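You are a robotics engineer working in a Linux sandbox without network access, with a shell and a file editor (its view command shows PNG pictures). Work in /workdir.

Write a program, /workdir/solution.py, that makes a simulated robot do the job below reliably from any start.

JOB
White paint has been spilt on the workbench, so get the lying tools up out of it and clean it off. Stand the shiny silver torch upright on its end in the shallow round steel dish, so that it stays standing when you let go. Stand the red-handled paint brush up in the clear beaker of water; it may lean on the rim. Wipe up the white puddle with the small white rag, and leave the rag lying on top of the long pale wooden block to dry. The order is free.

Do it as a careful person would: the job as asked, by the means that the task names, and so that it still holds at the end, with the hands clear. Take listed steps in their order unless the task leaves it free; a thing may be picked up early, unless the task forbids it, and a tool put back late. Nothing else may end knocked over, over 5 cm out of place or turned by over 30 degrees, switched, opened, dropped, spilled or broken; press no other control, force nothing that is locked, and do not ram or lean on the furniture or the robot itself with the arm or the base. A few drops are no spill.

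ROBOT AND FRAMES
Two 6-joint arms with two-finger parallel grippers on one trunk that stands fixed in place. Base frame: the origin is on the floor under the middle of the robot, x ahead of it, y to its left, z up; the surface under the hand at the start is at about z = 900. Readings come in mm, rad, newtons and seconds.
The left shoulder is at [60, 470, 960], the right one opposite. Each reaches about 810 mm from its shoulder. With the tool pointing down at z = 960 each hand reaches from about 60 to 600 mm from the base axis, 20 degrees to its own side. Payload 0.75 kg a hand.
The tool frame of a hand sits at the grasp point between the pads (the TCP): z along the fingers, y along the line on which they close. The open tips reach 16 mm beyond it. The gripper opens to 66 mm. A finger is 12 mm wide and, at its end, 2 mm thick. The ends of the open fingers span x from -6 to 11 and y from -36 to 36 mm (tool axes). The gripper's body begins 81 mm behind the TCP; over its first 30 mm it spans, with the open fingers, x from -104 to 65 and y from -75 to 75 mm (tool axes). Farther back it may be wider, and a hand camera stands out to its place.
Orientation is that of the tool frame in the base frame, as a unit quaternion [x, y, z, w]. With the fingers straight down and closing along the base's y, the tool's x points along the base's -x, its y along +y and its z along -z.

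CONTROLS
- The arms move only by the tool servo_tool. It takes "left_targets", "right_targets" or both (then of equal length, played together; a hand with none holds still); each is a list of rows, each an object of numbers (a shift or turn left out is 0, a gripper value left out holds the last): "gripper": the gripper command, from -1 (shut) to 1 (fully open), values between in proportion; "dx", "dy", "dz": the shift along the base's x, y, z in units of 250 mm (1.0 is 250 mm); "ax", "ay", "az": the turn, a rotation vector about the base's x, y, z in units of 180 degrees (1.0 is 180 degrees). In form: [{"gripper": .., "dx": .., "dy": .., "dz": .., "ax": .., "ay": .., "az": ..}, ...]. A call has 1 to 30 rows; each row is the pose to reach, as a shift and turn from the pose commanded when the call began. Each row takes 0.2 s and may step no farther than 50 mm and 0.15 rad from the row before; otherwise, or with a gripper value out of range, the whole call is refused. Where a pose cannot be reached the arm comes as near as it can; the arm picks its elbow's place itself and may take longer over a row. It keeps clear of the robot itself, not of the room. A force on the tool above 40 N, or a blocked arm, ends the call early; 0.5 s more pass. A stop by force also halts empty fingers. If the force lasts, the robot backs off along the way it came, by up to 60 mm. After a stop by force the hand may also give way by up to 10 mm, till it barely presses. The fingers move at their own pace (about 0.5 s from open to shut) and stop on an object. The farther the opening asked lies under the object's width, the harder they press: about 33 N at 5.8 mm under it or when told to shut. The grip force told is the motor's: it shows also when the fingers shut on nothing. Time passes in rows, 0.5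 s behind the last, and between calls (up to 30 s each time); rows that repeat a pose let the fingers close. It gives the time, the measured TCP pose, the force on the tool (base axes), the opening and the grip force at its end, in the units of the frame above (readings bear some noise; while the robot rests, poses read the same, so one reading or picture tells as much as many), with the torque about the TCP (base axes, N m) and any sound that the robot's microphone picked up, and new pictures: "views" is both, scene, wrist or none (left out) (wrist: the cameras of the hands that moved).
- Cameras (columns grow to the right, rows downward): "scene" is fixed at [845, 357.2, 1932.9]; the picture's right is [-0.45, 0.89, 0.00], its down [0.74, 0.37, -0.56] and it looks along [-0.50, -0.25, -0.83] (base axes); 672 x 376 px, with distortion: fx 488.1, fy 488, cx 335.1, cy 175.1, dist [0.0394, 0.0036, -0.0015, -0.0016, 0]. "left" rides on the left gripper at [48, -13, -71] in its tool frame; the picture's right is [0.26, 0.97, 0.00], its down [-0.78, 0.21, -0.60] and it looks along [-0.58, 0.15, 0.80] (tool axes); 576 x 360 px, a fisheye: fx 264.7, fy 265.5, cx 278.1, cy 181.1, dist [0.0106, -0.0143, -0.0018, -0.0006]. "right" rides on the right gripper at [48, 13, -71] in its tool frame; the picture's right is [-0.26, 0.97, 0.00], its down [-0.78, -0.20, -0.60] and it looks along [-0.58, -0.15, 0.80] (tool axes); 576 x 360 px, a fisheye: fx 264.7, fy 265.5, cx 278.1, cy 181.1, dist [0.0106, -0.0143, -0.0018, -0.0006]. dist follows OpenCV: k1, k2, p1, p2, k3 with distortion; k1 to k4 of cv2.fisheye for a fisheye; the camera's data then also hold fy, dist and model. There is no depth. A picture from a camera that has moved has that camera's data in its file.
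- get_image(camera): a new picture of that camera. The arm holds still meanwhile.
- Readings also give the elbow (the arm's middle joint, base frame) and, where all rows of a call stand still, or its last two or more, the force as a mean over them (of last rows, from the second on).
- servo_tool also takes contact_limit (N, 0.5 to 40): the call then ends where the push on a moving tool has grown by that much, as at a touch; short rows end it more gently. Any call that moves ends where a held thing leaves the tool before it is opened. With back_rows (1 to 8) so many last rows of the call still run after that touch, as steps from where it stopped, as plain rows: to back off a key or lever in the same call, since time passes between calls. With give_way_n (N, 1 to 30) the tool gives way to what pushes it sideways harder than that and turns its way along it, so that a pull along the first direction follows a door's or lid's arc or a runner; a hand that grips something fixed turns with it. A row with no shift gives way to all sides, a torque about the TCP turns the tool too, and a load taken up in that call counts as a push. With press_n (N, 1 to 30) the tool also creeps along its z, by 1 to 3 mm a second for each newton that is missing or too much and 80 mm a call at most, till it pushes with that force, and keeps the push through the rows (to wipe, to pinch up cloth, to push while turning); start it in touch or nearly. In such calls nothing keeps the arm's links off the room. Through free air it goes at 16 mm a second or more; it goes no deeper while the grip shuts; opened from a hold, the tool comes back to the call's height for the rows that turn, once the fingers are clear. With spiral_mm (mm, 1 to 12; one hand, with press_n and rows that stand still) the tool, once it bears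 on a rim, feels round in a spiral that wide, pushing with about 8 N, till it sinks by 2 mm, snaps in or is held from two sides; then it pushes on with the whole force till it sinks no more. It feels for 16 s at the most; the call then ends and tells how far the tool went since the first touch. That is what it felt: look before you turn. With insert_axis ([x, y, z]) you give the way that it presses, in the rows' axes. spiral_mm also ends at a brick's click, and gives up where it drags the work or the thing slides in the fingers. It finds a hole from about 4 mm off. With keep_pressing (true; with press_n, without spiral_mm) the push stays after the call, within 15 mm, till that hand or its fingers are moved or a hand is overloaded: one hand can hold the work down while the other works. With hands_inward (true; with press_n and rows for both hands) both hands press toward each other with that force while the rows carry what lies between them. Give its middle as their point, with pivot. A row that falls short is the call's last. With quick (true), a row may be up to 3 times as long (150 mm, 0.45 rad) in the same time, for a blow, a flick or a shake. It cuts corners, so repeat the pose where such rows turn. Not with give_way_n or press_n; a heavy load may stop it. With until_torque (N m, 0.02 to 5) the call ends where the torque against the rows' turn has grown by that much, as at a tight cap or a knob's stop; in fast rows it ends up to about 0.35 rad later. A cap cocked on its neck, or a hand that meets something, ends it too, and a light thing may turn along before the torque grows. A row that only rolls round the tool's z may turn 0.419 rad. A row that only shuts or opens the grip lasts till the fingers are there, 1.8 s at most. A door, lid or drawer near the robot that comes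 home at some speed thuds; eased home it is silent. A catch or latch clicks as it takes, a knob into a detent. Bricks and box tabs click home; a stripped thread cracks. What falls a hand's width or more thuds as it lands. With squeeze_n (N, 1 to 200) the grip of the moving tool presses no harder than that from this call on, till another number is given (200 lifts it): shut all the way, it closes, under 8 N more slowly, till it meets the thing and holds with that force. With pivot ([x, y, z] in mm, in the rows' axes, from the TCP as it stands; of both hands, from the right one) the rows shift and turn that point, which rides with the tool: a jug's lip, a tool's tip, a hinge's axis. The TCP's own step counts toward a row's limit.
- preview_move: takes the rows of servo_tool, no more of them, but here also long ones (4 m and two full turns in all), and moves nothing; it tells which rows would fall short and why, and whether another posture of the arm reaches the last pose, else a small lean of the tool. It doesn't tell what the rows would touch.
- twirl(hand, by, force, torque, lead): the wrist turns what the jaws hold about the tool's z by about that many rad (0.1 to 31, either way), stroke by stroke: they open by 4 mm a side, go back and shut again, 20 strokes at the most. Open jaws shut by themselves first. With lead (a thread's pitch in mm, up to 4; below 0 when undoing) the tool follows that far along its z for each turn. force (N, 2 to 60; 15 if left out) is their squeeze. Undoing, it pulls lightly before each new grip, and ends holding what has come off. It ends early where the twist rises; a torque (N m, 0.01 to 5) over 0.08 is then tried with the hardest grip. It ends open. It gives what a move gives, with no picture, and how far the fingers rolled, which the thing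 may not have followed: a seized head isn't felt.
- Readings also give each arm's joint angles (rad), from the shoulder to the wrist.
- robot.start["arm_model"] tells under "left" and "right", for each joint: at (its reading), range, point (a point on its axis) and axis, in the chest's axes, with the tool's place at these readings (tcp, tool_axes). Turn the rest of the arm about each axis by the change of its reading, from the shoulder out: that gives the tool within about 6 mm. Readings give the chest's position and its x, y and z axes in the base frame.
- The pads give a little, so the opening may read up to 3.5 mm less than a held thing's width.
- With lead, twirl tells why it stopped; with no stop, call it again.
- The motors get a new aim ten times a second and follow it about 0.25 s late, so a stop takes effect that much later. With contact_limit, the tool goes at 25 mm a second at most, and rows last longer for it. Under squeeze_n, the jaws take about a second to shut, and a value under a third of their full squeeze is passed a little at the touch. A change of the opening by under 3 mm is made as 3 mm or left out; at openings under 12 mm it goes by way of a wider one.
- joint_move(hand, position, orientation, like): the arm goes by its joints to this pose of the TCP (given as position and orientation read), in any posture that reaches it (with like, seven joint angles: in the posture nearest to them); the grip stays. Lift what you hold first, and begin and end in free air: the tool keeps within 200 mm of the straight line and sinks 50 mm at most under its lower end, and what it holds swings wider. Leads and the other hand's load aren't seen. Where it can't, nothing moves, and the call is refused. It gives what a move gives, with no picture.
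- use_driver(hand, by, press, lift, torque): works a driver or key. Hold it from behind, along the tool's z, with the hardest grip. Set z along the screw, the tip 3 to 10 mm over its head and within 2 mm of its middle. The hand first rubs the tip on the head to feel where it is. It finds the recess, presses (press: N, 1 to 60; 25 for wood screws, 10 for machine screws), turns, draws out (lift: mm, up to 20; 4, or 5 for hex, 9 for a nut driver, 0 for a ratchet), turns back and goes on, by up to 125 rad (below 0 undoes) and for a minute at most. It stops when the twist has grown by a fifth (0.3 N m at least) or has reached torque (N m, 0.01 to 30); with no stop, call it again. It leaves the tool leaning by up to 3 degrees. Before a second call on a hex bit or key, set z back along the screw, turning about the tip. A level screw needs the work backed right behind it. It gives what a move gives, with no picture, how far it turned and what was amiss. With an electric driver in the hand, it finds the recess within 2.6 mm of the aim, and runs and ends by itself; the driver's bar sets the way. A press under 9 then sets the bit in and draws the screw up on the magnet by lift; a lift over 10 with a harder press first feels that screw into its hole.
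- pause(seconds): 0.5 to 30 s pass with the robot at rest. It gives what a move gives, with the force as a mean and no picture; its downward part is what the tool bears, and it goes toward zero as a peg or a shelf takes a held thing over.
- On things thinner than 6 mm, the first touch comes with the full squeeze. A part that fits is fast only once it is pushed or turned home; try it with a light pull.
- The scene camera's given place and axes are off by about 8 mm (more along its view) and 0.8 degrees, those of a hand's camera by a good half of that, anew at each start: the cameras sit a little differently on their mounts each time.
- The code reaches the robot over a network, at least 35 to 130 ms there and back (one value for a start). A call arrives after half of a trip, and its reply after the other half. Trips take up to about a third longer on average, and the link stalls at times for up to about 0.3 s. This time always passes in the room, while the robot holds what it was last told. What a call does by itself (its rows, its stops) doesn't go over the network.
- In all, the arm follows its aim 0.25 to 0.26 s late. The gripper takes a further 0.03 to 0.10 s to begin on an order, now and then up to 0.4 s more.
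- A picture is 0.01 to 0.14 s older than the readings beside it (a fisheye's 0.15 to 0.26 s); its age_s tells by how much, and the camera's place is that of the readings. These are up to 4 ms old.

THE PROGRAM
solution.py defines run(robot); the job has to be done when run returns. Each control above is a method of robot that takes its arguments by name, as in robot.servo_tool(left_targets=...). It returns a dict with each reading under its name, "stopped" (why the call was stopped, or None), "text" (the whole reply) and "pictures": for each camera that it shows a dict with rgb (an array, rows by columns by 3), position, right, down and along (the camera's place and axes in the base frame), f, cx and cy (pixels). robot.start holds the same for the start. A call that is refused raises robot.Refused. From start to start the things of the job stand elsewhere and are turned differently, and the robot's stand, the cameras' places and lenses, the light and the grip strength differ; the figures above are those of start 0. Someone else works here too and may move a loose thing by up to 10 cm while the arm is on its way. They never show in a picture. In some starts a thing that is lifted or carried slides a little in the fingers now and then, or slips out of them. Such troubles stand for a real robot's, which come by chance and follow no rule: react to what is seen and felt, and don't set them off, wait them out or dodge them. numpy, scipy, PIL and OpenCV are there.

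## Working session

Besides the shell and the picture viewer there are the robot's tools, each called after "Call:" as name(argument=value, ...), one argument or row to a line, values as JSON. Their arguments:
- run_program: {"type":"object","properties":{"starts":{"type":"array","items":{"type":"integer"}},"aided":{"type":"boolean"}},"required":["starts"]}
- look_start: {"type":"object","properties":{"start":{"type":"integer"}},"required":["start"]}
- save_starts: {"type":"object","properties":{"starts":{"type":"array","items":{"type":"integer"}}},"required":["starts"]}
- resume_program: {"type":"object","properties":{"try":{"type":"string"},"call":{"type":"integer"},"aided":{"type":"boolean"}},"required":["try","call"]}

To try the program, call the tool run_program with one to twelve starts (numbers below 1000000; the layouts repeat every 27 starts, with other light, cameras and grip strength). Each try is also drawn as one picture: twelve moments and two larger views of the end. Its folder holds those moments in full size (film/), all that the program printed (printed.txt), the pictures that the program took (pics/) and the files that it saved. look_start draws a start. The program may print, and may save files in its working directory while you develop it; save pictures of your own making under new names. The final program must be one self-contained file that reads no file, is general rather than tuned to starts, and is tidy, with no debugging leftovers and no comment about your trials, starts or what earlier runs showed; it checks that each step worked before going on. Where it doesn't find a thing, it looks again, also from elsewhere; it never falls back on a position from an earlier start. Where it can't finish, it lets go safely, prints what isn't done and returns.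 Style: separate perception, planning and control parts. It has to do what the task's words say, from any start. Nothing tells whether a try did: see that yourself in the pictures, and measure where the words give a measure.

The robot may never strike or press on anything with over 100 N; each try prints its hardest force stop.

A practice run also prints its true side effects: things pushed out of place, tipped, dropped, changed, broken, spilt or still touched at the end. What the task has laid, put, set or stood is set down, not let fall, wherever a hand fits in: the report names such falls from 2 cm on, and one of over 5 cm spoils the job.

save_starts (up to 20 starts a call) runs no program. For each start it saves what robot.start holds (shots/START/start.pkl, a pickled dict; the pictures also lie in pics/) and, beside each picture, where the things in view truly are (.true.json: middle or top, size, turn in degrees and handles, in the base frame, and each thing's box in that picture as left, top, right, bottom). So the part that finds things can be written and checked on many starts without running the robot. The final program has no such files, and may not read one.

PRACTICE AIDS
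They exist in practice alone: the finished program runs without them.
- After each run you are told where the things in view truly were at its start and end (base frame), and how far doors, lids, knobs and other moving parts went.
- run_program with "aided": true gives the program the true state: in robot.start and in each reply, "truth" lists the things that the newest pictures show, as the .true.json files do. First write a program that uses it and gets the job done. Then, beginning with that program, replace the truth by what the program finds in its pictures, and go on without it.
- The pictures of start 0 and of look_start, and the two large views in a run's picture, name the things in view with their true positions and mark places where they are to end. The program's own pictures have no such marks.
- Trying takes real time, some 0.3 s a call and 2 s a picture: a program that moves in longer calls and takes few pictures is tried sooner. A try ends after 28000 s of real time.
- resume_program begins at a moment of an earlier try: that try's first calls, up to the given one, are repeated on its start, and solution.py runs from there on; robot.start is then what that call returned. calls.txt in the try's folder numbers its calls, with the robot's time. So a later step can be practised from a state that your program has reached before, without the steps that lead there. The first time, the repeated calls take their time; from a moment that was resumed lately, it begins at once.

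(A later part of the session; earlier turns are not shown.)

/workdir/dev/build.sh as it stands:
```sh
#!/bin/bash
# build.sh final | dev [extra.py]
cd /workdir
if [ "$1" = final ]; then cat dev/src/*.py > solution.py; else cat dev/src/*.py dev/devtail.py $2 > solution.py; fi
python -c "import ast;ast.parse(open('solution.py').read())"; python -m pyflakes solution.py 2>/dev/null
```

View /workdir/view/m0.png

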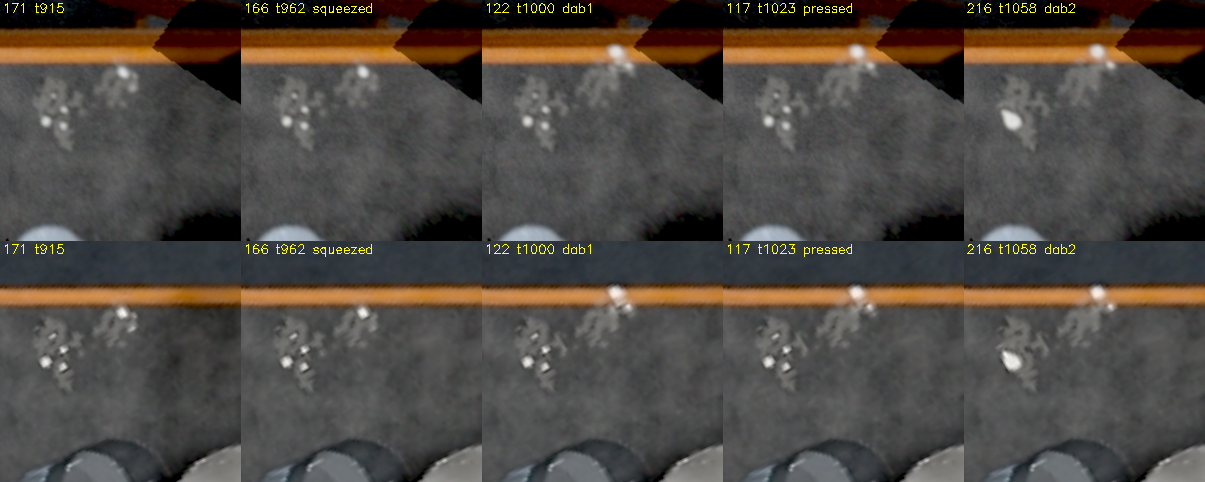

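```bash
cd /workdir; cat dev/src/10_geometry.py dev/src/20_views.py
```

```text
"""Clears a paint spill: torch into the dish, brush into the beaker, puddle wiped, rag on the block.

The parts, in order: geometry, perception, planning, control, and the job that ties them together.
Lengths are in mm and angles in rad. Poses are in the base frame unless a name says otherwise.
"""
import collections
import copy
import itertools
import math
from dataclasses import dataclass, replace
from functools import partial

import cv2
import numpy as np
from scipy.spatial.transform import Rotation

# ======================================================================================
# Geometry
# ======================================================================================

BENCH = 900.0
FULL_TURN = 2 * math.pi
UP = np.array([0.0, 0.0, 1.0])
SIDES = ("left", "right")


def rot_y(angle):
    c, s = math.cos(angle), math.sin(angle)
    return np.array([[c, 0, s], [0, 1, 0], [-s, 0, c]])


def rot_z(angle):
    c, s = math.cos(angle), math.sin(angle)
    return np.array([[c, -s, 0], [s, c, 0], [0, 0, 1]])


def turn_matrix(vector):
    return cv2.Rodrigues(np.asarray(vector, float))[0]


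def turn_vector(matrix):
    return Rotation.from_matrix(matrix).as_rotvec()


def heading(yaw):
    return np.array([math.cos(yaw), math.sin(yaw), 0.0])


def bearing(vector):
    return math.atan2(vector[1], vector[0])


def length(vectors):
    return np.linalg.norm(vectors, axis=-1)


def pointing(yaw, tilt):
    """Tool axes with the fingers down, swung forward by `tilt` toward `yaw`."""
    return rot_z(yaw) @ rot_y(math.pi - tilt)


class Pose:
    """A place `p` and the axes `R` (as columns) of a frame."""

    def __init__(self, p, R=None):
        self.p = np.array(p, float)
        self.R = np.eye(3) if R is None else np.array(R, float)

    def __matmul__(self, other):
        return Pose(self.p + self.R @ other.p, self.R @ other.R)

    def inverse(self):
        return Pose(-self.p @ self.R, self.R.T)

    def apply(self, points):
        return np.asarray(points, float) @ self.R.T + self.p

    def shifted(self, shift):
        return Pose(self.p + shift, self.R)

    def distance_to(self, other):
        return length(other.p - self.p)

    def angle_to(self, other):
        return math.acos(np.clip((np.trace(self.R.T @ other.R) - 1) / 2, -1, 1))

    def toward(self, other, share):
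        return self.offset_by(share * self.offset_to(other))

    def offset_to(self, other):
        """The shift and the turn (as a rotation vector) that lead to the other pose."""
        return np.concatenate([other.p - self.p, turn_vector(other.R @ self.R.T)])

    def offset_by(self, offset):
        return Pose(self.p + offset[:3], turn_matrix(offset[3:]) @ self.R)

    @property
    def yaw(self):
        return bearing(self.R[:, 0])


# --- The arms. Joints: waist, shoulder, elbow, forearm roll, wrist pitch, wrist roll. ---

SHOULDERS = {"left": np.array([60.0, 470.0, 960.0]), "right": np.array([60.0, -470.0, 960.0])}
JOINT_SIGNS = {"left": np.array([-1, 1, 1, -1, 1, -1]), "right": np.ones(6)}
JOINT_LOW = np.array([-3.054, -1.815, 0.035, -3.054, -1.833, -3.054])
JOINT_HIGH = np.array([3.054, 1.222, 3.107, 3.054, 2.199, 3.054])
UPPER_ARM, FOREARM, HAND_LENGTH, ELBOW_OFFSET = 305.9, 300.0, 199.8, 0.196
FULL_GAP = 66.0


def arm_shape(side, q):
    """The elbow's place, the wrist's place and the tool's pose at the joint angles q."""
    waist = rot_z(q[0])
    elbow = SHOULDERS[side] + waist @ rot_y(q[1] + ELBOW_OFFSET)[:, 2] * UPPER_ARM
    forearm = waist @ rot_y(q[1] + q[2])
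    wrist = elbow + forearm[:, 2] * FOREARM
    axes = forearm @ rot_z(q[3]) @ rot_y(q[4]) @ rot_z(q[5])
    return elbow, wrist, Pose(wrist + axes[:, 2] * HAND_LENGTH, axes)


def joints_for(side, tool):
    """The joint angles for a tool pose (elbow up, wrist unflipped), or None if it lies too far off."""
    reach = tool.p - tool.R[:, 2] * HAND_LENGTH - SHOULDERS[side]
    cos_bend = (reach @ reach - UPPER_ARM ** 2 - FOREARM ** 2) / (2 * UPPER_ARM * FOREARM)
    if abs(cos_bend) >= 1:
        return None
    bend = math.acos(cos_bend)
    lean = (math.atan2(length(reach[:2]), reach[2])
            - math.atan2(FOREARM * math.sin(bend), UPPER_ARM + FOREARM * cos_bend))
    waist = bearing(reach)
    wrist = (rot_z(waist) @ rot_y(lean + bend)).T @ tool.R
    return np.array([waist, lean - ELBOW_OFFSET, bend + ELBOW_OFFSET, bearing(wrist[:, 2]),
                     math.acos(np.clip(wrist[2, 2], -1, 1)), math.atan2(wrist[2, 1], -wrist[2, 0])])


def ball_row(start, end, count):
    """Balls (x, y, z, radius) spread evenly between two balls."""
    return np.linspace(start, end, count)


def moved_balls(pose, balls):
    return np.column_stack([pose.apply(balls[:, :3]), balls[:, 3]])


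FINGER_BALLS = np.vstack([ball_row((2, s * 35, 10, 6), (0, s * 50, -62, 22), 5) for s in (-1, 1)])
# Two convex pieces that enclose a finger, as sections (z, span in x, span in y outward from its pad).
FINGER_SECTIONS = (((19, (-8, 14), (-4, 7)), (-48, (-24, 29), (-1, 27)), (-75, (-30, 29), (2, 30))),
                   ((-36, (-10, 28), (2, 38)), (-75, (-40, 30), (2, 52))))
CAMERA_MOUNT_BALLS = np.array([(-82, -15, -103, 22), (-82, 15, -103, 22), (-86, 0, -125, 28)], float)
PALM_BALLS = np.vstack([
    [(x, y, -101, 20) for x in (-45, 0, 35) for y in (-55, 0, 55)],
    [(48, -13, -78, 20), (48, 13, -78, 20), (0, 0, -140, 48)],
    CAMERA_MOUNT_BALLS])


def arm_balls(side, q, fingers=True):
    """Balls that enclose an arm from the middle of its upper arm on."""
    elbow, wrist, tool = arm_shape(side, q)
    links = [ball_row((*(SHOULDERS[side] + elbow) / 2, 40), (*elbow, 60), 3),
             ball_row((*elbow, 55), (*wrist, 42), 7), moved_balls(tool, PALM_BALLS)]
    return np.vstack(links + [moved_balls(tool, FINGER_BALLS)] * fingers)


class Calibration:
    """How an arm truly lies against its joint readings, learned from where its camera is found to be.

    The unknowns: six joint offsets, the sag of shoulder, elbow and wrist under their load,
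    the arm's place on the bench map, and the camera's seat on the hand.
    """

    SPREAD = np.array([0.025, 0.02, 0.025, 0.05, 0.05, 0.04, 0.008, 0.008, 0.008,
                       4, 4, 3, 3, 3, 3, 0.008, 0.008, 0.008])
    NOISE = np.array([1.5, 1.5, 1.5, 0.006, 0.006, 0.006])

    def __init__(self, side):
        self.side = side
        self.unknowns = np.zeros(len(self.SPREAD))
        self.covariance = np.diag(self.SPREAD ** 2)

    @staticmethod
    def _offsets(q, unknowns):
        upper, fore = math.sin(q[1] + ELBOW_OFFSET), math.sin(q[1] + q[2])
        hand = fore * math.cos(q[4]) + math.cos(q[1] + q[2]) * math.sin(q[4]) * math.cos(q[3])
        loads = np.array([1.7 * upper + fore + 0.2 * hand, fore + 0.2 * hand, hand * math.cos(q[3])])
        offsets = unknowns[:6].copy()
        offsets[[1, 2, 4]] += unknowns[6:9] * loads
        return offsets

    def _tool(self, q, unknowns):
        return arm_shape(self.side, q + self._offsets(q, unknowns))[2].shifted(unknowns[9:12])

    def _carrier(self, q, unknowns):
        return self._tool(q, unknowns) @ Pose(unknowns[12:15], turn_matrix(unknowns[15:]))

    def tool(self, q):
        """The true pose of the tool."""
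        return self._tool(q, self.unknowns)

    def carrier(self, q):
        """The pose that the tool would have if its camera sat just where it is said to."""
        return self._carrier(q, self.unknowns)

    def balls(self, q, fingers=True):
        return arm_balls(self.side, q + self._offsets(q, self.unknowns), fingers) + (*self.unknowns[9:12], 0)

    def joints(self, tool):
        """The joint readings at which the tool truly has this pose, or None if it is out of reach."""
        q = joints_for(self.side, tool.shifted(-self.unknowns[9:12]))
        if q is None:
            return None
        q = q - self._offsets(q, self.unknowns)
        return q if (q > JOINT_LOW).all() and (q < JOINT_HIGH).all() else None

    def learn(self, q, carrier):
        expected = self.carrier(q)
        slope = np.column_stack([expected.offset_to(self._carrier(q, self.unknowns + step)) * 1e5
                                 for step in 1e-5 * np.eye(len(self.SPREAD))])
        spread = self.covariance @ slope.T
        gain = spread @ np.linalg.inv(slope @ spread + np.diag(self.NOISE ** 2))
        self.unknowns = self.unknowns + gain @ expected.offset_to(carrier)
        self.covariance = self.covariance - gain @ spread.T


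# --- The things. A long thing's x runs from its middle to the end it is to stand on. ---

TORCH_LENGTH, TORCH_HEAD = 167.0, 21.0
BRUSH_LENGTH = 220.0
DISH_RADIUS, DISH_HEIGHT, DISH_FLOOR = 75.0, 41.5, 12.5
BEAKER_RADIUS, BEAKER_HEIGHT, BEAKER_FLOOR, BEAKER_WATER = 47.0, 120.0, 4.0, 68.0
BLOCK_LENGTH, BLOCK_WIDTH, BLOCK_HEIGHT = 160.0, 60.0, 20.0
RAG_LENGTH, RAG_WIDTH = 96.0, 45.0

THING_BALLS = {
    "torch": ball_row((-66, 0, 0, 19), (64, 0, 0, 25), 6),
    "brush": np.vstack([ball_row((-98, 0, 0, 12), (10, 0, 0, 14), 6),
                        *(ball_row((30, y, 0, 13), (99, y, 0, 13), 4) for y in (-14, 14))]),
    "block": np.vstack([ball_row((-62, y, 0, 20), (62, y, 0, 20), 6) for y in (-13, 13)]),
    "rag": ball_row((-30, 0, 0, 20), (30, 0, 0, 20), 3),
}
FOOT_DOWN = rot_y(math.pi / 2)


def posture(height, axes=None):
    """How a thing rests: the height of its middle (of a vessel: of its foot) and its axes at yaw 0."""
    return Pose((BENCH + height) * UP, axes)


RESTING = {"torch": posture(19, rot_y(-0.05)), "brush": posture(8.5), "block": posture(BLOCK_HEIGHT / 2),
           "rag": posture(3), **dict.fromkeys(("dish", "beaker", "puddle"), posture(0, FOOT_DOWN))}
RAG_ON_BLOCK = posture(BLOCK_HEIGHT + 3)
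# The torch propped on the rim of the dish: from inside or from outside, with either end up.
TORCH_PROPPED = [posture(height, rot_y(dip)) for height, dip in ((47, 0.18), (48, -0.27), (38, 0.22), (41, -0.33))]
GOALS = {"torch": "dish", "brush": "beaker", "rag": "block"}
VESSELS = {"dish": (DISH_RADIUS, DISH_HEIGHT), "beaker": (BEAKER_RADIUS, BEAKER_HEIGHT)}


# ======================================================================================
# Perception: pictures, and where their cameras truly were
# ======================================================================================

class Grid:
    """A raster over the bench, with rows along x and columns along y."""

    def __init__(self, low, high, step):
        self.low, self.step = np.array(low[:2], float), step
        axes = [np.arange(a, b, step) for a, b in zip(low[:2], high[:2])]
        self.xy = np.stack(np.meshgrid(*axes, indexing="ij"), axis=-1)

    @classmethod
    def around(cls, point, reach, step):
        return cls(point[:2] - reach, point[:2] + reach + step / 2, step)

    def at_height(self, z):
        return np.dstack([self.xy, np.full(self.xy.shape[:2], z)])

    def place(self, index):
        return self.low + np.asarray(index) * self.step


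def blurred(image, sigma):
    return cv2.GaussianBlur(image, (0, 0), sigma)


def grown(mask, pixels):
    """The mask grown by so many pixels; shrunk if the number is negative."""
    disc = cv2.getStructuringElement(cv2.MORPH_ELLIPSE, (2 * abs(pixels) + 1,) * 2)
    return (cv2.dilate if pixels > 0 else cv2.erode)(mask.astype(np.uint8), disc) > 0


class View:
    """A picture with its camera. `free` marks the pixels that the robot does not cover."""

    def __init__(self, picture):
        self.rgb = self.colour = np.asarray(picture["rgb"], np.float32)
        u, _, v = np.linalg.svd(np.array([picture["right"], picture["down"], picture["along"]], float).T)
        self.pose = Pose(picture["position"], u @ v)
        self.focal = np.array([picture["f"], picture.get("fy", picture["f"])])
        self.centre = np.array([picture["cx"], picture["cy"]])
        self.dist = np.array(picture["dist"], float)
        self.fisheye = picture.get("model") == "fisheye"
        rows, columns = np.indices(self.rgb.shape[:2])
        self.lit = np.hypot(columns - self.centre[0], rows - self.centre[1]) < 1.07 * self.focal[0]
        self.free = self.lit.copy()
        self.carrier, self.mount = self.pose, Pose((0, 0, 0))
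        self.side = self.q = self.clues = None

    def mount_on(self, side, q, read):
        """Notes that the camera rides on a hand with these joint angles and this read pose."""
        self.side, self.q, self.carrier, self.mount = side, q, read, read.inverse() @ self.pose

    def carry_to(self, carrier):
        self.carrier, self.pose = carrier, carrier @ self.mount

    def directions(self, points):
        """The points in the camera's own axes."""
        return (np.asarray(points, float) - self.pose.p) @ self.pose.R

    def project(self, points):
        x, y, z = np.moveaxis(self.directions(points), -1, 0)
        k = self.dist
        if self.fisheye:
            radius = np.hypot(x, y) + 1e-9
            angle = np.minimum(np.arctan2(radius, z), 1.5)
            a2 = angle * angle
            scale = angle * (1 + a2 * (k[0] + a2 * (k[1] + a2 * (k[2] + a2 * k[3])))) / radius
            u, v = x * scale, y * scale
        else:
            x, y = np.clip(x / np.maximum(z, 1), -2, 2), np.clip(y / np.maximum(z, 1), -2, 2)
            r2 = x * x + y * y
            scale = 1 + r2 * (k[0] + r2 * (k[1] + r2 * k[4]))
            u = x * scale + 2 * k[2] * x * y + k[3] * (r2 + 2 * x * x)
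            v = y * scale + 2 * k[3] * x * y + k[2] * (r2 + 2 * y * y)
        return np.stack([u, v], axis=-1) * self.focal + self.centre

    def sample(self, images, points):
        """The values of each image at a 2-D array of points; zero outside the picture."""
        pixels = self.project(points).astype(np.float32)
        return [cv2.remap(np.asarray(image, np.float32), pixels, None, cv2.INTER_LINEAR) for image in images]

    def pixel_size(self, points):
        """How much of a level surface one pixel spans at these points."""
        offset = np.asarray(points) - self.pose.p
        distance = length(offset)
        return distance / self.focal[0] * np.sqrt(distance / np.maximum(np.abs(offset[..., 2]), 1))

    def hide(self, corners):
        """Marks what the convex body with these corners covers."""
        corners = corners[self.directions(corners)[:, 2] > 5]
        if len(corners) > 2:
            covered = np.zeros(self.free.shape, np.uint8)
            cv2.fillConvexPoly(covered, cv2.convexHull(self.project(corners).round().astype(np.int32)), 1)
            self.free &= covered == 0

    def hide_balls(self, balls):
        shell = np.array([v for v in itertools.product((-1, 0, 1), repeat=3) if any(v)], float)
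        for ball in balls:
            self.hide(ball[:3] + ball[3] * shell / length(shell)[:, None])

    def hide_fingers(self, read, gap):
        for side, sections in itertools.product((-1, 1), FINGER_SECTIONS):
            self.hide(read.apply([(x, side * (gap / 2 + y), z) for z, xs, ys in sections for x in xs for y in ys]))

    def unmasked(self):
        """The same view with nothing hidden, for what lies between the fingers."""
        view = copy.copy(self)
        view.free, view.clues = self.lit, None
        return view

    def balance(self):
        """Scales the colours so that the bare bench is (1, 1, 1)."""
        bench = Grid((360, -560), (680, 560), 4).at_height(BENCH)
        colour, free = self.sample([blurred(self.rgb, 1.0), self.free], bench)
        colour = colour[free > 0.99] if (free > 0.99).sum() > 100 else self.rgb[self.free]
        gray = colour.mean(axis=1)
        self.colour = self.rgb / np.median(colour[gray <= 1.8 * np.percentile(gray, 25)], axis=0).clip(5)


def robust_fit(residuals, start, spread, scales):
    """Fits parameters to 2-D residuals that hold outliers; a prior of width `spread` draws them to zero."""
    x = np.array(start, float)
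    for scale in np.repeat(scales, 3):
        r = residuals(x)
        slope = np.stack([(residuals(x + step) - r) * 1e3 for step in np.diag(spread * 1e-3)], axis=-1)
        weight = 1 / (1 + (r * r).sum(axis=1) / scale ** 2)
        normal = np.einsum("n,nai,naj->ij", weight, slope, slope) + np.eye(len(x))
        x -= spread * np.linalg.solve(normal, np.einsum("n,nai,na->i", weight, slope, r) + x / spread)
    return x


def bench_hits(camera, directions):
    """Where rays, given in the camera's own axes, meet the bench top."""
    rays = directions @ camera.R.T
    return (camera.p + rays * (BENCH - camera.p[2]) / rays[:, 2:])[:, :2]


def on_bench(xy, height=0.0):
    xy = np.asarray(xy)[..., :2]
    return np.concatenate([xy, np.full((*xy.shape[:-1], 1), BENCH + height)], axis=-1)


class BenchMap:
    """The mottling of the bench top from above. Matching it tells where a camera truly is.

    It is built from several views at once, which are corrected against each other on the way.
    It is `sound` if each of them could be tied to the first.
    """

    GRID = Grid((240, -640), (880, 620), 2.0)
    PATCH = 11
    # Each pass: how far a patch is sought, and the misfits beyond which a match counts less and less.
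    PASSES = ((90, (40, 15, 6)), (40, (15, 6, 2)), (12, (3, 1)), (6, (1, 0.7)))

    def __init__(self, views):
        given = [view.carrier for view in views]
        spread = np.concatenate([np.repeat((6.0, 0.06) if view.fisheye else (8.0, 0.014), 3) for view in views])
        heights = np.array([view.pose.p[2] - BENCH for view in views])
        offsets = np.zeros(len(spread))
        for search, scales in self.PASSES:
            textures = [self._texture(view) for view in views]
            ties = []
            for i, j in itertools.combinations(range(len(views)), 2):
                here, there = self._match(textures[i], textures[j], search)
                ties.append((i, j, views[i].directions(on_bench(here)), views[j].directions(on_bench(there))))

            def residuals(x):
                cameras = [carrier.offset_by(offset) @ view.mount
                           for view, carrier, offset in zip(views, given, x.reshape(-1, 6))]
                # Without this factor, lowering all cameras would pass for a better fit.
                scale = np.sqrt(heights / np.abs([camera.p[2] - BENCH for camera in cameras]))
                return np.vstack([(bench_hits(cameras[i], a) - bench_hits(cameras[j], b)) * scale[i] * scale[j]
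                                  for i, j, a, b in ties])

            offsets = robust_fit(residuals, offsets, spread, scales)
            for view, carrier, offset in zip(views, given, offsets.reshape(-1, 6)):
                view.carry_to(carrier.offset_by(offset))
        self.sound = all(len(here) > 20 for i, _, here, _ in ties if i == 0)
        self.total = self.weight = np.zeros(self.GRID.xy.shape[:2], np.float32)
        for view in views:
            self.add(view)

    def add(self, view):
        texture, seen = self._texture(view)
        weight = (seen / np.maximum(view.pixel_size(self.GRID.at_height(BENCH)), 1.0) ** 2).astype(np.float32)
        self.total, self.weight = self.total + weight * texture, self.weight + weight

    def bare(self, points):
        """Tells for each point whether the bench was seen bare there."""
        cells = np.round((points[:, :2] - self.GRID.low) / self.GRID.step).astype(int)
        return ((cells >= 0) & (cells < self.weight.shape)).all(axis=1) & (
            self.weight[tuple(np.clip(cells, 0, np.array(self.weight.shape) - 1).T)] > 0)

    def register(self, view):
        """Corrects the view's camera. Returns False, and leaves it as it was, if too little matches."""
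        known = (self.total / np.maximum(self.weight, 1e-6), self.weight > 0)
        expected, offset = view.carrier, np.zeros(6)
        for search, scales in ((20, (6, 3, 1.5)), self.PASSES[-1]):
            seen, mapped = self._match(self._texture(view), known, search)
            directions = view.directions(on_bench(seen))

            def residuals(x):
                return bench_hits(expected.offset_by(x) @ view.mount, directions) - mapped

            offset = robust_fit(residuals, offset, np.repeat((4.0, 0.025), 3), scales)
            view.carry_to(expected.offset_by(offset))
        fits = (length(residuals(offset)) < 1.5).sum() >= 45
        if not fits:
            view.carry_to(expected)
        return fits

    def _texture(self, view):
        """The fine light and dark of the bare bench, and where the view shows it."""
        points = self.GRID.at_height(BENCH)
        colour = blurred(view.colour, 0.7)
        gray = colour.mean(axis=2)
        bare = view.free & (gray > 0.35) & (gray < 1.8) & (np.ptp(colour, axis=2) < 0.3 * gray + 0.05)
        shade, seen = view.sample([np.log(gray + 0.08), grown(bare, -2)], points)
        seen = (seen > 0.99) & (length(points - view.pose.p) < 2.4 * (view.pose.p[2] - BENCH))
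        mask = seen.astype(np.float32)
        fine, coarse = (blurred(shade * mask, mm / self.GRID.step) / (blurred(mask, mm / self.GRID.step) + 1e-3)
                        for mm in (1.5, 7))
        return np.clip(fine - coarse, -0.08, 0.08) * mask, seen

    def _match(self, first, second, search):
        """Places in the first texture and the places in the second that look the same."""
        (a, a_seen), (b, b_seen) = first, second
        half, reach = self.PATCH, self.PATCH + int(search / self.GRID.step)
        a_share, b_share = (cv2.blur(m.astype(np.float32), (2 * half + 1,) * 2) for m in (a_seen, b_seen))
        usable = np.argwhere((a_share > 0.75) & (b_share > 0.5))
        inside = ((usable >= half) & (usable < np.array(a.shape) - half)).all(axis=1)
        stride = int(np.clip(math.sqrt(len(usable) / 150), 4, 14))
        pairs = []
        for i, j in usable[inside & (usable % stride == 0).all(axis=1)]:
            top, left = max(i - reach, 0), max(j - reach, 0)
            score = cv2.matchTemplate(b[top:i + reach + 1, left:j + reach + 1],
                                      a[i - half:i + half + 1, j - half:j + half + 1], cv2.TM_CCOEFF_NORMED)
            _, best, _, (x, y) = cv2.minMaxLoc(score)
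            if best > 0.5 and 0 < x < score.shape[1] - 1 and 0 < y < score.shape[0] - 1:
                pairs.append((i, j, top + half + y + peak_offset(*score[y - 1:y + 2, x]),
                              left + half + x + peak_offset(*score[y, x - 1:x + 2])))
        pairs = np.reshape(pairs, (-1, 4))
        agree = cv2.findHomography(pairs[:, :2], pairs[:, 2:], cv2.RANSAC, 2.0)[1] if len(pairs) > 8 else None
        pairs = pairs[:0] if agree is None else pairs[agree[:, 0] > 0]
        return self.GRID.place(pairs[:, :2]), self.GRID.place(pairs[:, 2:])


def peak_offset(before, peak, after):
    return 0.5 * (before - after) / min(before - 2 * peak + after, -1e-6)
```

```bash
cd /workdir; cat dev/src/25_shapes.py; sed -n '1,/^class Paint/p' dev/src/27_eyes.py; sed -n '/^class Eyes/,$p' dev/src/27_eyes.py
```

```text
# ======================================================================================
# Perception: finding things by their shapes
# ======================================================================================

def ramp(values, low, high):
    return np.clip((values - low) / (high - low), 0, 1)


class Clues:
    """What each pixel of a view tells: the direction of an edge, and how well it fits some tints."""

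    def __init__(self, view):
        self.free, self.cache = view.free, {}
        shade = np.log(blurred(view.colour, 0.8) + 0.2)
        red, green, blue = np.moveaxis(shade, -1, 0)
        across, down = (cv2.Sobel(shade, cv2.CV_32F, *order, scale=1 / 8) for order in ((1, 0), (0, 1)))
        xx, xy, yy = ((a * b).mean(axis=2) for a, b in ((across, across), (across, down), (down, down)))
        strongest = cv2.dilate(xx + yy, np.ones((5, 5)))
        pale = ramp(shade.min(axis=2), 0.45, 0.8) * ramp(np.ptp(shade, axis=2), 0.35, 0.2)
        self.layers = {
            "edge": np.dstack([yy - xx, -2 * xy]) / (strongest[..., None] + 0.03 ** 2),
            "pale": pale,
            "cloth": ramp(shade.min(axis=2), 0.4, 0.7) * ramp(red - blue, 0.17, 0.1),
            "plain": pale * ramp(np.sqrt(strongest), 0.04, 0.015),
            "red": ramp(red - green - np.maximum(green - blue, 0), 0.15, 0.4),
            "wood": ramp(red - blue, 0.15, 0.3) * ramp(red - green, 0.42, 0.3) * ramp(green, 0.45, 0.7),
            "water": ramp(blue - red, 0.03, 0.15) * ramp(blue - red, 0.45, 0.3),
            "free": np.ones_like(red)}

    @classmethod
    def of(cls, view):
        if view.clues is None:
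            view.clues = cls(view)
        return view.clues

    def at(self, layer, pixels, blur):
        if (layer, blur) not in self.cache:
            self.cache[layer, blur] = blurred((self.layers[layer].T * self.free.T).T.copy(), blur)
        return cv2.remap(self.cache[layer, blur], pixels.astype(np.float32), None, cv2.INTER_LINEAR)


def ring(x, width, thickness, count, faces=0):
    """Edge points around an oval section. With `faces` (+1 or -1), the body hides those on its far side."""
    angles = np.linspace(0, FULL_TURN, count, endpoint=False)
    cos, sin, zero = np.cos(angles), np.sin(angles), np.zeros(count)
    return np.column_stack([zero + x, width * cos, thickness * sin, zero, -width * sin, thickness * cos,
                            zero + faces, abs(faces) * cos, abs(faces) * sin])


def straight(start, end, count):
    """Edge points along a line."""
    points = np.linspace(start, end, count + 2)[1:-1]
    return np.column_stack([points, np.tile(np.subtract(end, start), (count, 1)), np.zeros((count, 3))])


def arc(centre, radius, start, count):
    """Edge points on a level circle, from the angle `start` round the back to minus that angle."""
    angles = np.linspace(start, FULL_TURN - start, count)
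    cos, sin, zero = np.cos(angles), np.sin(angles), np.zeros(count)
    return np.column_stack([centre + radius * np.column_stack([cos, sin, zero]), -sin, cos, np.zeros((count, 4))])


def rectangle(half_x, half_y, z):
    corners = [(-half_x, -half_y, z), (half_x, -half_y, z), (half_x, half_y, z), (-half_x, half_y, z)]
    return np.vstack([straight(corners[i - 1], corners[i], 10 if i % 2 else 4) for i in range(4)])


def spots(xs, ys, z=0.0):
    return np.array([(x, y, z) for x in xs for y in ys], float)


def circle_spots(radius, count):
    """Points around the x axis."""
    return ring(0, radius, radius, count)[:, :3]


class Shape:
    """How a thing looks, in its own frame.

    edges: rows of a point, the edge's direction there, and the side from which it can be seen.
    sections: rows of (x, half width, half thickness) of a rounded body, whose outline counts as edges.
    stations: the x between which that outline is sampled; every 9 mm if left out.
    patches: (tint, weight, points); a negative weight asks for the tint to be absent.
    """

    def __init__(self, edges=None, sections=None, stations=None, patches=(), edge_weight=1.0):
        self.edges = np.zeros((0, 9)) if edges is None else np.vstack(edges)
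        self.sections = np.zeros((0, 2, 3))
        if sections is not None:
            known = np.array(sections, float)
            if stations is None:
                stations = np.linspace(known[0, 0], known[-1, 0], math.ceil(np.ptp(known[:, 0]) / 9) + 1)
            rows = np.column_stack([np.interp(stations, known[:, 0], column) for column in known.T])
            self.sections = np.stack([(rows[:-1] + rows[1:]) / 2, rows[1:]], axis=1)
        self.patches, self.edge_weight = patches, edge_weight * (edges is not None)
        self.total_weight = self.edge_weight + sum(weight for _, weight, _ in patches if weight > 0)

    def _outline(self, eyes):
        """For each camera place: edge points, a second point along each edge, and which ones show."""
        points, along, faces = np.split(self.edges, 3, axis=1)
        towards = eyes[:, None] - points
        shows = ((towards * faces)[..., 0] >= 0) | ((towards * faces)[..., 1:].sum(axis=-1) >= 0)
        pairs = [np.broadcast_to(np.stack([points, points + along / length(along)[:, None]], axis=1),
                                 (len(eyes), len(points), 2, 3))]
        x, width, thickness = np.moveaxis(self.sections, -1, 0)
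        y, z = eyes[:, 1, None, None] / width, eyes[:, 2, None, None] / thickness
        distance = np.hypot(y, z)
        for sign in (-1, 1):
            angle = np.arctan2(z, y) + sign * np.arccos(1 / np.maximum(distance, 1))
            pairs.append(np.stack([x + 0 * angle, width * np.cos(angle), thickness * np.sin(angle)], axis=-1))
            shows = np.hstack([shows, distance[..., 0] > 1.2])
        pairs = np.concatenate(pairs, axis=1)
        return pairs[:, :, 0], pairs[:, :, 1], shows

    def _evidence(self, view, places, axes, blur):
        """What one view shows of the edges and of each patch: how much is found, and how much is in sight."""
        clues, scale = Clues.of(view), view.focal[0] / length(places - view.pose.p)
        blur = 1.4 ** max(0, round(math.log(blur * np.median(scale), 1.4)))
        evidence = np.zeros((2, len(places), 1 + len(self.patches)))

        def pixels(points):
            return view.project(points @ axes.transpose(0, 2, 1) + places[:, None])

        if self.edge_weight:
            points, beyond, shows = self._outline(((view.pose.p - places)[:, None] @ axes)[:, 0])
            at = pixels(points)
            u, v = np.moveaxis(pixels(beyond) - at, -1, 0)
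            # Points on an edge that is seen end-on crowd together, so they count less.
            least = 0.35 * scale[:, None] * length(beyond - points)
            wanted = np.dstack([u * u - v * v, 2 * u * v]) / np.maximum(u * u + v * v, least ** 2)[..., None]
            # Blurring thins an edge out; the factor makes up for that.
            found = (clues.at("edge", at, blur) * wanted).sum(axis=-1) * math.hypot(1, 0.7 * blur)
            evidence[..., 0] = [(values * shows).mean(axis=1) for values in (found, clues.at("free", at, blur))]
        for k, (tint, _, points) in enumerate(self.patches, 1):
            at = pixels(points)
            evidence[..., k] = [clues.at(layer, at, blur).mean(axis=1) for layer in (tint, "free")]
        return evidence

    def match(self, views, places, axes, blur):
        """How well the shape fits the views in each of many poses, from 0 to 1. `blur` is in mm."""
        weights = np.array([self.edge_weight] + [weight for _, weight, _ in self.patches])
        evidence = np.zeros((2, len(places), len(weights)))
        best_trust, best_sight = np.full((2, len(places), 1), 1e-3)
        for view, start in itertools.product(views, range(0, len(places), 2000)):
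            in_sight = Clues.of(view).at("free", view.project(places[None, start:start + 2000]), 30.0)[0] > 0.03
            part = start + np.flatnonzero(in_sight)
            if len(part):
                trust = np.minimum(1, 2.6 / view.pixel_size(places[part]))[:, None] ** 3
                shown = self._evidence(view, places[part], axes[part], blur)
                evidence[:, part] += trust * shown
                sight = np.minimum(1, 5 * shown[1].mean(axis=1))[:, None]
                best_trust[part] = np.maximum(best_trust[part], trust * sight)
                best_sight[part] = np.maximum(best_sight[part], sight)
        found, seen = evidence
        return best_sight * found / np.maximum(seen, 0.6 * best_trust) @ weights / self.total_weight

    def fit(self, views, pose, moves, tries, coarse=4.0, reluctance=0.0):
        """The best-fitting pose and its match.

        The poses tried first are `pose` moved by `tries` @ `moves`, where a move is a shift and a turn.
        The best few of them are then refined, from a blur of `coarse` mm downward.
        Each step away from `pose` takes `reluctance` off the match.
        """
        def match(steps, blur):
            offsets = steps.reshape(-1, len(moves)) @ moves
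            axes = Rotation.from_rotvec(offsets[:, 3:]).as_matrix() @ pose.R
            matches = self.match(views, pose.p + offsets[:, :3], axes, blur)
            return matches.reshape(steps.shape[:-1]) - reluctance * length(steps)

        scores, leads = match(tries, coarse), []
        for _ in range(6):
            leads.append(tries[np.argmax(scores)])
            scores[np.abs(tries - leads[-1]).max(axis=1) < 1.5] = -math.inf
        leads, random = np.array(leads, float), np.random.default_rng(0)
        for stride, share in ((0.6, 1), (0.5, 1), (0.4, 0.5), (0.3, 0.5), (0.2, 0.25), (0.15, 0.25), (0.08, 0.25)):
            around = random.normal(0, stride, (1, 25 * len(moves), len(moves)))
            around[:, 0] = 0
            scores = match(leads[:, None] + around, coarse * share)
            leads += around[0, scores.argmax(axis=1)]
        best = scores.max(axis=1).argmax()
        return pose.offset_by(leads[best] @ moves), float(scores.max())


def lattice(*reaches):
    """All whole-numbered steps up to these reaches, either way."""
    return np.array(list(itertools.product(*(range(-reach, reach + 1) for reach in reaches))), float)


TORCH_OUTLINE = dict(
    edges=[ring(-78, 14.2, 14.2, 24, -1), *(ring(x, TORCH_HEAD, TORCH_HEAD, 14, 1) for x in (53, 83))],
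    sections=[(x, radius, radius) for x, radius in ((-78, 14.7), (27, 14.7), (47, TORCH_HEAD), (83, TORCH_HEAD))])
TORCH_AXIS = spots(range(-72, 80, 12), (0,))
BRUSH_OUTLINE = dict(
    edges=[arc((-97, 0, 0), 13.2, 1.9, 10), arc((-96.5, 0, 6), 4.3, 0.4, 8),
           *(straight((x, -22, 7), (x, 22, 7), 5) for x in (20, 59))],
    sections=[(-99, 13.2, 7), (-85, 15.3, 8.5), (-75, 15.5, 8.5), (-55, 13, 8), (-45, 11.5, 7), (-30, 10.2, 6.5),
              (-20, 11.7, 6.5), (-10, 16.3, 7), (0, 20.3, 7), (15, 24.5, 7), (22, 25.5, 7), (95, 25.5, 7)])
BRUSH_HANDLE = np.vstack([spots(range(-88, -55, 10), (-7, 7)), spots((-45, -30, -15), (0,)),
                          spots((3, 11), (-13, 0, 13))])
PINCHED_RAG = np.vstack([spots((-36, -26, 26, 36), (-10, 0, 10)), spots((-13, 0, 13), (0,))])
AROUND_RAG = np.vstack([spots((-30, 0, 30), (-34, 34)), spots((-60, 60), (-12, 12))])

SHAPES = {
    "torch": Shape(**TORCH_OUTLINE, patches=[("pale", 1, TORCH_AXIS),
                                             ("pale", -1, spots((-105, -60, -20, 20, 108), (-36, 36)))]),
    # The hand's camera is close to the tail, which then fills much of the picture.
    "held torch": Shape(**TORCH_OUTLINE, stations=np.geomspace(40, 201, 36) - 118),
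    # Upright, it mirrors the bench and has no tint of its own.
    "standing torch": Shape(**TORCH_OUTLINE),
    # On the dish, it is hardly paler than what lies around it.
    "toppled torch": Shape(**TORCH_OUTLINE, patches=[("pale", 0.3, TORCH_AXIS)]),
    "brush": Shape(**BRUSH_OUTLINE, patches=[("red", 1, BRUSH_HANDLE), ("pale", 0.4, spots((32, 48), (-15, 0, 15))),
                                             ("red", -1, spots((-125, -80, -35, 45, 80), (-28, 28)))]),
    "block": Shape([rectangle(BLOCK_LENGTH / 2, BLOCK_WIDTH / 2, BLOCK_HEIGHT / 2)],
                   patches=[("wood", 1, spots((-70, -55, 0, 55, 70), (-20, 0, 20), BLOCK_HEIGHT / 2))]),
    "rag": Shape([rectangle(RAG_LENGTH / 2, RAG_WIDTH / 2, 2)],
                 patches=[("pale", 0.5, spots((-43, 43), (-16, 0, 16))),
                          ("plain", 0.8, spots(range(-32, 33, 8), (-8, 0, 8))), ("pale", -1, AROUND_RAG)]),
    "used rag": Shape([straight((x * 22, y * 21, 2), (x * 44, y * 21, 2), 3) for x in (-1, 1) for y in (-1, 1)]
                      + [straight((x, -20, 2), (x, 20, 2), 4) for x in (-45, 45)], edge_weight=0.5,
                      patches=[("cloth", 1, PINCHED_RAG), ("cloth", -1, AROUND_RAG)]),
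    "dish": Shape([ring(-DISH_HEIGHT, DISH_RADIUS, DISH_RADIUS, 48), ring(-DISH_FLOOR, 63, 63, 16)],
                  patches=[("pale", 0.3, circle_spots(40, 12) - (30, 0, 0))]),
    "beaker": Shape([ring(-BEAKER_HEIGHT, BEAKER_RADIUS, BEAKER_RADIUS, 10), ring(-BEAKER_WATER, 44, 44, 28),
                     ring(0, 39, 39, 28, -1)], [(-BEAKER_WATER, 44, 44), (0, 39, 39)],
                    patches=[("water", 0.4, np.vstack([circle_spots(22, 6) - (z, 0, 0) for z in (10, 55)]))]),
    "puddle": Shape(patches=[("pale", 1, circle_spots(28, 16)), ("plain", 0.5, circle_spots(16, 8)),
                             ("pale", -2, circle_spots(55, 16))]),
}


# ======================================================================================
# Perception: what is where
# ======================================================================================

WORK_AREA = Grid((250, -570), (730, 610), 10.0)
# The turn after which a thing looks the same again; 0 for a round one.
PERIODS = {"torch": FULL_TURN, "brush": FULL_TURN, "block": math.pi, "rag": math.pi,
           "dish": 0, "beaker": 0, "puddle": 0}
# How well a shape has to match to count as found. The margin comes on top for a thing not seen before.
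LEAST_MATCH = {"torch": 0.45, "brush": 0.5, "block": 0.48, "rag": 0.45, "dish": 0.33, "beaker": 0.28, "puddle": 0.55}
FIRST_SIGHT_MARGIN = 0.08
LEAST_HELD_MATCH = {"torch": 0.19, "brush": 0.36}
LEAST_STANDING_MATCH = {"torch": 0.17, "brush": 0.42}
LEAST_TOPPLED_MATCH = 0.42
# How far a thing can shift crosswise in the fingers and still be held safely.
MOST_CROSS_SHIFT = 12.0
# How far around its last place a thing is sought that someone may have moved.
FARTHEST_MOVE = 130.0


def level_moves(step, turn):
    return np.array([(step, 0, 0, 0, 0, 0), (0, step, 0, 0, 0, 0), (0, 0, 0, 0, 0, turn)], float)


def find_resting(name, shape, views, area, resting, avoid=()):
    """The pose and the match of a thing that rests in a given posture within an area."""
    places = area.at_height(resting.p[2])
    tint = sum(Clues.of(view).at(shape.patches[0][0], view.project(places), 2.0) for view in views)
    for point in avoid:
        tint[length((places - point)[..., :2]) < 75] = -1
    places = places[tint >= min(0.4 * bool(PERIODS[name]), tint.max())]
    turns = range(max(1, round(PERIODS[name] / 0.15)))
    tries = np.array([(x / area.step, y / area.step, turn) for x, y, _ in places for turn in turns])
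    moves = level_moves(area.step, 0.15 * bool(PERIODS[name]))
    return shape.fit(views, resting, moves, tries)


def find_toppled(views, dish):
    """The pose and the match of the torch near its dish, be it flat on the bench or propped on the rim."""
    shape, area = SHAPES["toppled torch"], Grid.around(dish.p, 120, 10.0)
    finds = [find_resting("torch", shape, views, area, resting) for resting in [RESTING["torch"], *TORCH_PROPPED]]
    pose, _ = max(finds, key=lambda found: found[1])
    moves = np.vstack([level_moves(4, 0.05), (*4 * UP, 0, 0, 0), (0, 0, 0, *0.05 * pose.R[:, 1])])
    return shape.fit(views, pose, moves, lattice(1, 1, 1, 2, 2), coarse=3.0)


def find_held(name, view, tool, hold):
    """The pose in the tool frame, and the match, of a thing that may have slid or swung in the fingers."""
    x, y, z = tool.R.T
    thing = tool @ hold
    # Seen from so close behind, the torch shows little of a slide along its length.
    shape, slide = (SHAPES["held torch"], 2) if name == "torch" else (SHAPES[name], 4)
    shifts = [(*shift, 0, 0, 0) for shift in (slide * thing.R[:, 0], 3 * z, 2 * y)]
    turns = [(*np.cross(turn, thing.p - tool.p), *turn) for turn in (0.05 * y, 0.02 * z, 0.02 * x)]
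    pose, match = shape.fit([view.unmasked()], thing, np.array(shifts + turns), lattice(6, 3, 1, 10, 0, 0),
                            coarse=2.0, reluctance=0.007)
    return tool.inverse() @ pose, match


def torch_hangs(views, tool, hold):
    """Tells whether the views fit the torch better swung far round in the fingers, its head hanging down."""
    as_gripped, *swung = (sum(find_held("torch", view, tool, Pose((0, 0, 0), rot_y(swing)) @ hold)[1] for view in views)
                          for swing in (0, 1.0, 1.8))
    return max(swung) > as_gripped + 0.1


def find_standing(name, views, vessel):
    """The pose and the match of the torch standing in the dish, or of the brush leaning in the beaker."""
    if name == "torch":
        upright = Pose(on_bench(vessel.p, DISH_FLOOR + TORCH_LENGTH / 2), FOOT_DOWN)
        return SHAPES["standing torch"].fit(views, upright, level_moves(4, 0)[:2], lattice(11, 11), coarse=3.0)
    upright = Pose(on_bench(vessel.p, BRUSH_LENGTH / 2 - 4), FOOT_DOWN)
    moves = np.diag((8, 8, 4, 0.14, 0.14, 0.4)) + np.array(
        [(0,) * 6] * 3 + [(0, -8, 0, 0, 0, 0), (8, 0, 0, 0, 0, 0), (0,) * 6])
    return SHAPES["brush"].fit(views, upright, moves, lattice(1, 1, 0, 4, 4, 4))


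class Paint:
class Eyes:
    """Takes pictures and keeps what is known of the bench: its map, and where the things are."""

    def __init__(self, link, hands):
        self.link, self.hands = link, hands
        self.map = self.scene_camera = self.first_views = None
        self.shapes = dict(SHAPES)
        self.learned_at, self.things, self.first_seen = {}, {}, {}
        self.handled, self.placed = set(), set()

    def look(self, *cameras):
        """New views with their cameras' true poses. One from a hand also improves that arm's calibration."""
        self.link.rest()
        return [self._view(camera) for camera in cameras]

    def _view(self, camera):
        view, own = View(self.link.picture(camera)), self.hands.get(camera)
        if own is not None:
            view.mount_on(own.side, own.q, own.read)
            view.hide_fingers(own.read, own.gap)
            view.carry_to(own.arm.carrier(own.q))
        elif self.scene_camera is not None:
            view.carry_to(self.scene_camera)
        for hand in self.hands.values():
            view.hide_balls(moved_balls(hand.pose, hand.load) if hand is own else hand.balls() + (0, 0, 0, 8))
        view.balance()
        if own is not None and self.map is not None and self.map.register(view):
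            self._learn(view)
        return view

    def _learn(self, view):
        if np.abs(view.q - self.learned_at.get(view.side, math.inf)).max() > 0.02:
            self.hands[view.side].arm.learn(view.q, view.carrier)
            self.learned_at[view.side] = view.q

    def take_stock(self, scene, hand_views):
        """Finds all things anew in views of the whole bench, and notes which ones are in their places.

        Returns False if the views do not fit together.
        """
        views = [scene] + hand_views
        if self.map is None:
            bench_map = BenchMap(views)
            if not bench_map.sound:
                return False
            self.map, self.scene_camera, self.first_views = bench_map, scene.carrier, views
            for view in hand_views:
                self._learn(view)
        for name, goal in GOALS.items():
            if not (name in self.placed and self.check_placed(name, views)):
                if not (self.confirm(goal, views) or self.search(goal, views)):
                    self.things.pop(goal, None)
                if not any(find(name, views) for find in (self.check_placed, self._search_toppled, self.search)):
                    self.things.pop(name, None)
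        if "puddle" not in self.things:
            self.search("puddle", views, avoid=[pose.p for pose in self.things.values()])
        for view in self.first_views:
            view.clues = None
        return True

    def _search_toppled(self, name, views):
        """Tells whether the thing is the torch, and has toppled onto the rim of its dish."""
        if name != "torch" or name not in self.handled or "dish" not in self.things:
            return False
        pose, match = find_toppled(views, self.things["dish"])
        toppled = match >= LEAST_TOPPLED_MATCH and pose.p[2] > RESTING[name].p[2] + 10
        self.shapes[name] = SHAPES["toppled torch" if toppled else name]
        if toppled:
            self.things[name] = pose
        return toppled

    def search(self, name, views, area=WORK_AREA, resting=None, avoid=()):
        """Seeks a resting thing, passing over look-alikes that were there all along. Tells whether it was found."""
        shape, look_alikes = self.shapes[name], list(avoid)
        for _ in range(4):
            pose, match = find_resting(name, shape, views, area, resting or RESTING[name], look_alikes)
            if match < LEAST_MATCH[name] + FIRST_SIGHT_MARGIN * (name not in self.first_seen):
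                break
            if (pose.distance_to(self.first_seen.setdefault(name, pose)) < 50
                    or match > shape.match(self.first_views, pose.p[None], pose.R[None], 2.0)[0] + 0.15):
                self.things[name] = pose
                return True
            look_alikes.append(pose.p)
        return False

    def confirm(self, name, views):
        """Tells whether a resting thing is still about where it was, and refines its pose."""
        known = self.things.get(name)
        if known is None:
            return False
        resting = Pose(known.p * UP, rot_z(-known.yaw) @ known.R)
        pose, match = find_resting(name, self.shapes[name], views, Grid.around(known.p, 10, 10.0), resting)
        if PERIODS[name] == math.pi and pose.angle_to(known) > math.pi / 2:
            pose = pose @ Pose((0, 0, 0), rot_z(math.pi))
        # A rag that has been pinched keeps no exact shape.
        most_shift, most_turn = (30, 0.45) if name == "rag" else (14, 0.25)
        if match < LEAST_MATCH[name] or pose.distance_to(known) > most_shift or pose.angle_to(known) > most_turn:
            return False
        self.things[name] = pose
        return True

    def confirm_close(self, name, view):
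        """Like `confirm`, from so close that an end may be out of sight: the place along its length is kept."""
        known = self.things[name]
        moves = np.array([(*3 * known.R[:, 1], 0, 0, 0), (0, 0, 0, 0, 0, 0.04)])
        pose, match = self.shapes[name].fit([view], known, moves, lattice(3, 3), coarse=3.0)
        if match < 0.8 * LEAST_MATCH[name]:
            return False
        self.things[name] = pose
        return True

    def follow(self, name, views):
        """Brings up to date the pose of a resting thing that someone may have moved. Tells whether it was found."""
        area = Grid.around(self.things[name].p, FARTHEST_MOVE, 10.0)
        return self.confirm(name, views) or self.search(name, views, area)

    def has_room(self, name, pose):
        """Tells whether the torch or the brush could be laid at a pose.

        The place has to be bare, and to lie between places where things have rested, so that it is on the bench.
        """
        first, reach = self.first_seen[name], np.abs(THING_BALLS[name][:, 0]).max() + 25
        needed = pose.apply(spots(np.linspace(-reach, reach, 25), range(-36, 37, 9)))
        own_place = (np.abs(first.inverse().apply(needed)[:, :2]) < (reach + 10, 40)).all(axis=1)
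        rested = cv2.convexHull(np.float32([seen.p[:2] for seen in [self.things[name], *self.first_seen.values()]]))
        return (own_place | self.map.bare(needed)).all() and cv2.pointPolygonTest(rested, tuple(pose.p[:2]), True) > -5

    def check_hold(self, hand, views):
        """Measures how the torch or the brush now sits in the fingers. Tells whether it still sits well.

        The first view is the hand's own.
        """
        hold, match = find_held(hand.held, views[0], hand.pose, hand.first_hold)
        shift = hold.inverse().p - hand.first_hold.inverse().p
        if (match < LEAST_HELD_MATCH[hand.held] or length(shift[1:]) > MOST_CROSS_SHIFT
                or hand.held == "torch" and torch_hangs(views, hand.pose, hand.first_hold)):
            return False
        hand.hold = hold
        return True

    def check_placed(self, name, views):
        """Tells whether the torch stands in the dish, the brush in the beaker, or the rag lies on the block."""
        self.placed.discard(name)
        goal = self.things.get(GOALS[name])
        if goal is None or name not in self.handled:
            return False
        if name == "rag":
            if (self.search(name, views, Grid.around(goal.p, 50, 10.0), RAG_ON_BLOCK)
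                    and (np.abs(goal.inverse().apply(self.things[name].p)[:2]) < (45, 18)).all()):
                self.placed.add(name)
        else:
            pose, match = find_standing(name, views, goal)
            if match >= LEAST_STANDING_MATCH[name]:
                self.things[name] = pose
                self.placed.add(name)
        return name in self.placed

    def note_gripped(self, name):
        self.handled.add(name)
        self.shapes[name] = SHAPES["used rag" if name == "rag" else name]
```

```bash
cd /workdir; dev/build.sh dev; tail -3 solution.py | cut -c1-120
```

```text
        DEV.note('END cpu %.0f mem %d' % (time.process_time() - t0, __import__('resource').getrusage(0).ru_maxrss // 102
        pickle.dump(DEV.log, open('log.pkl', 'wb')); open('notes.txt', 'w').write('\n'.join(DEV.lines) + '\n')
wrap(Eyes, 'confirm_close', lambda r, self, name, view: DEV.note('close %s %s%s' % (name, r, DEV.versus(name, self.thing
```

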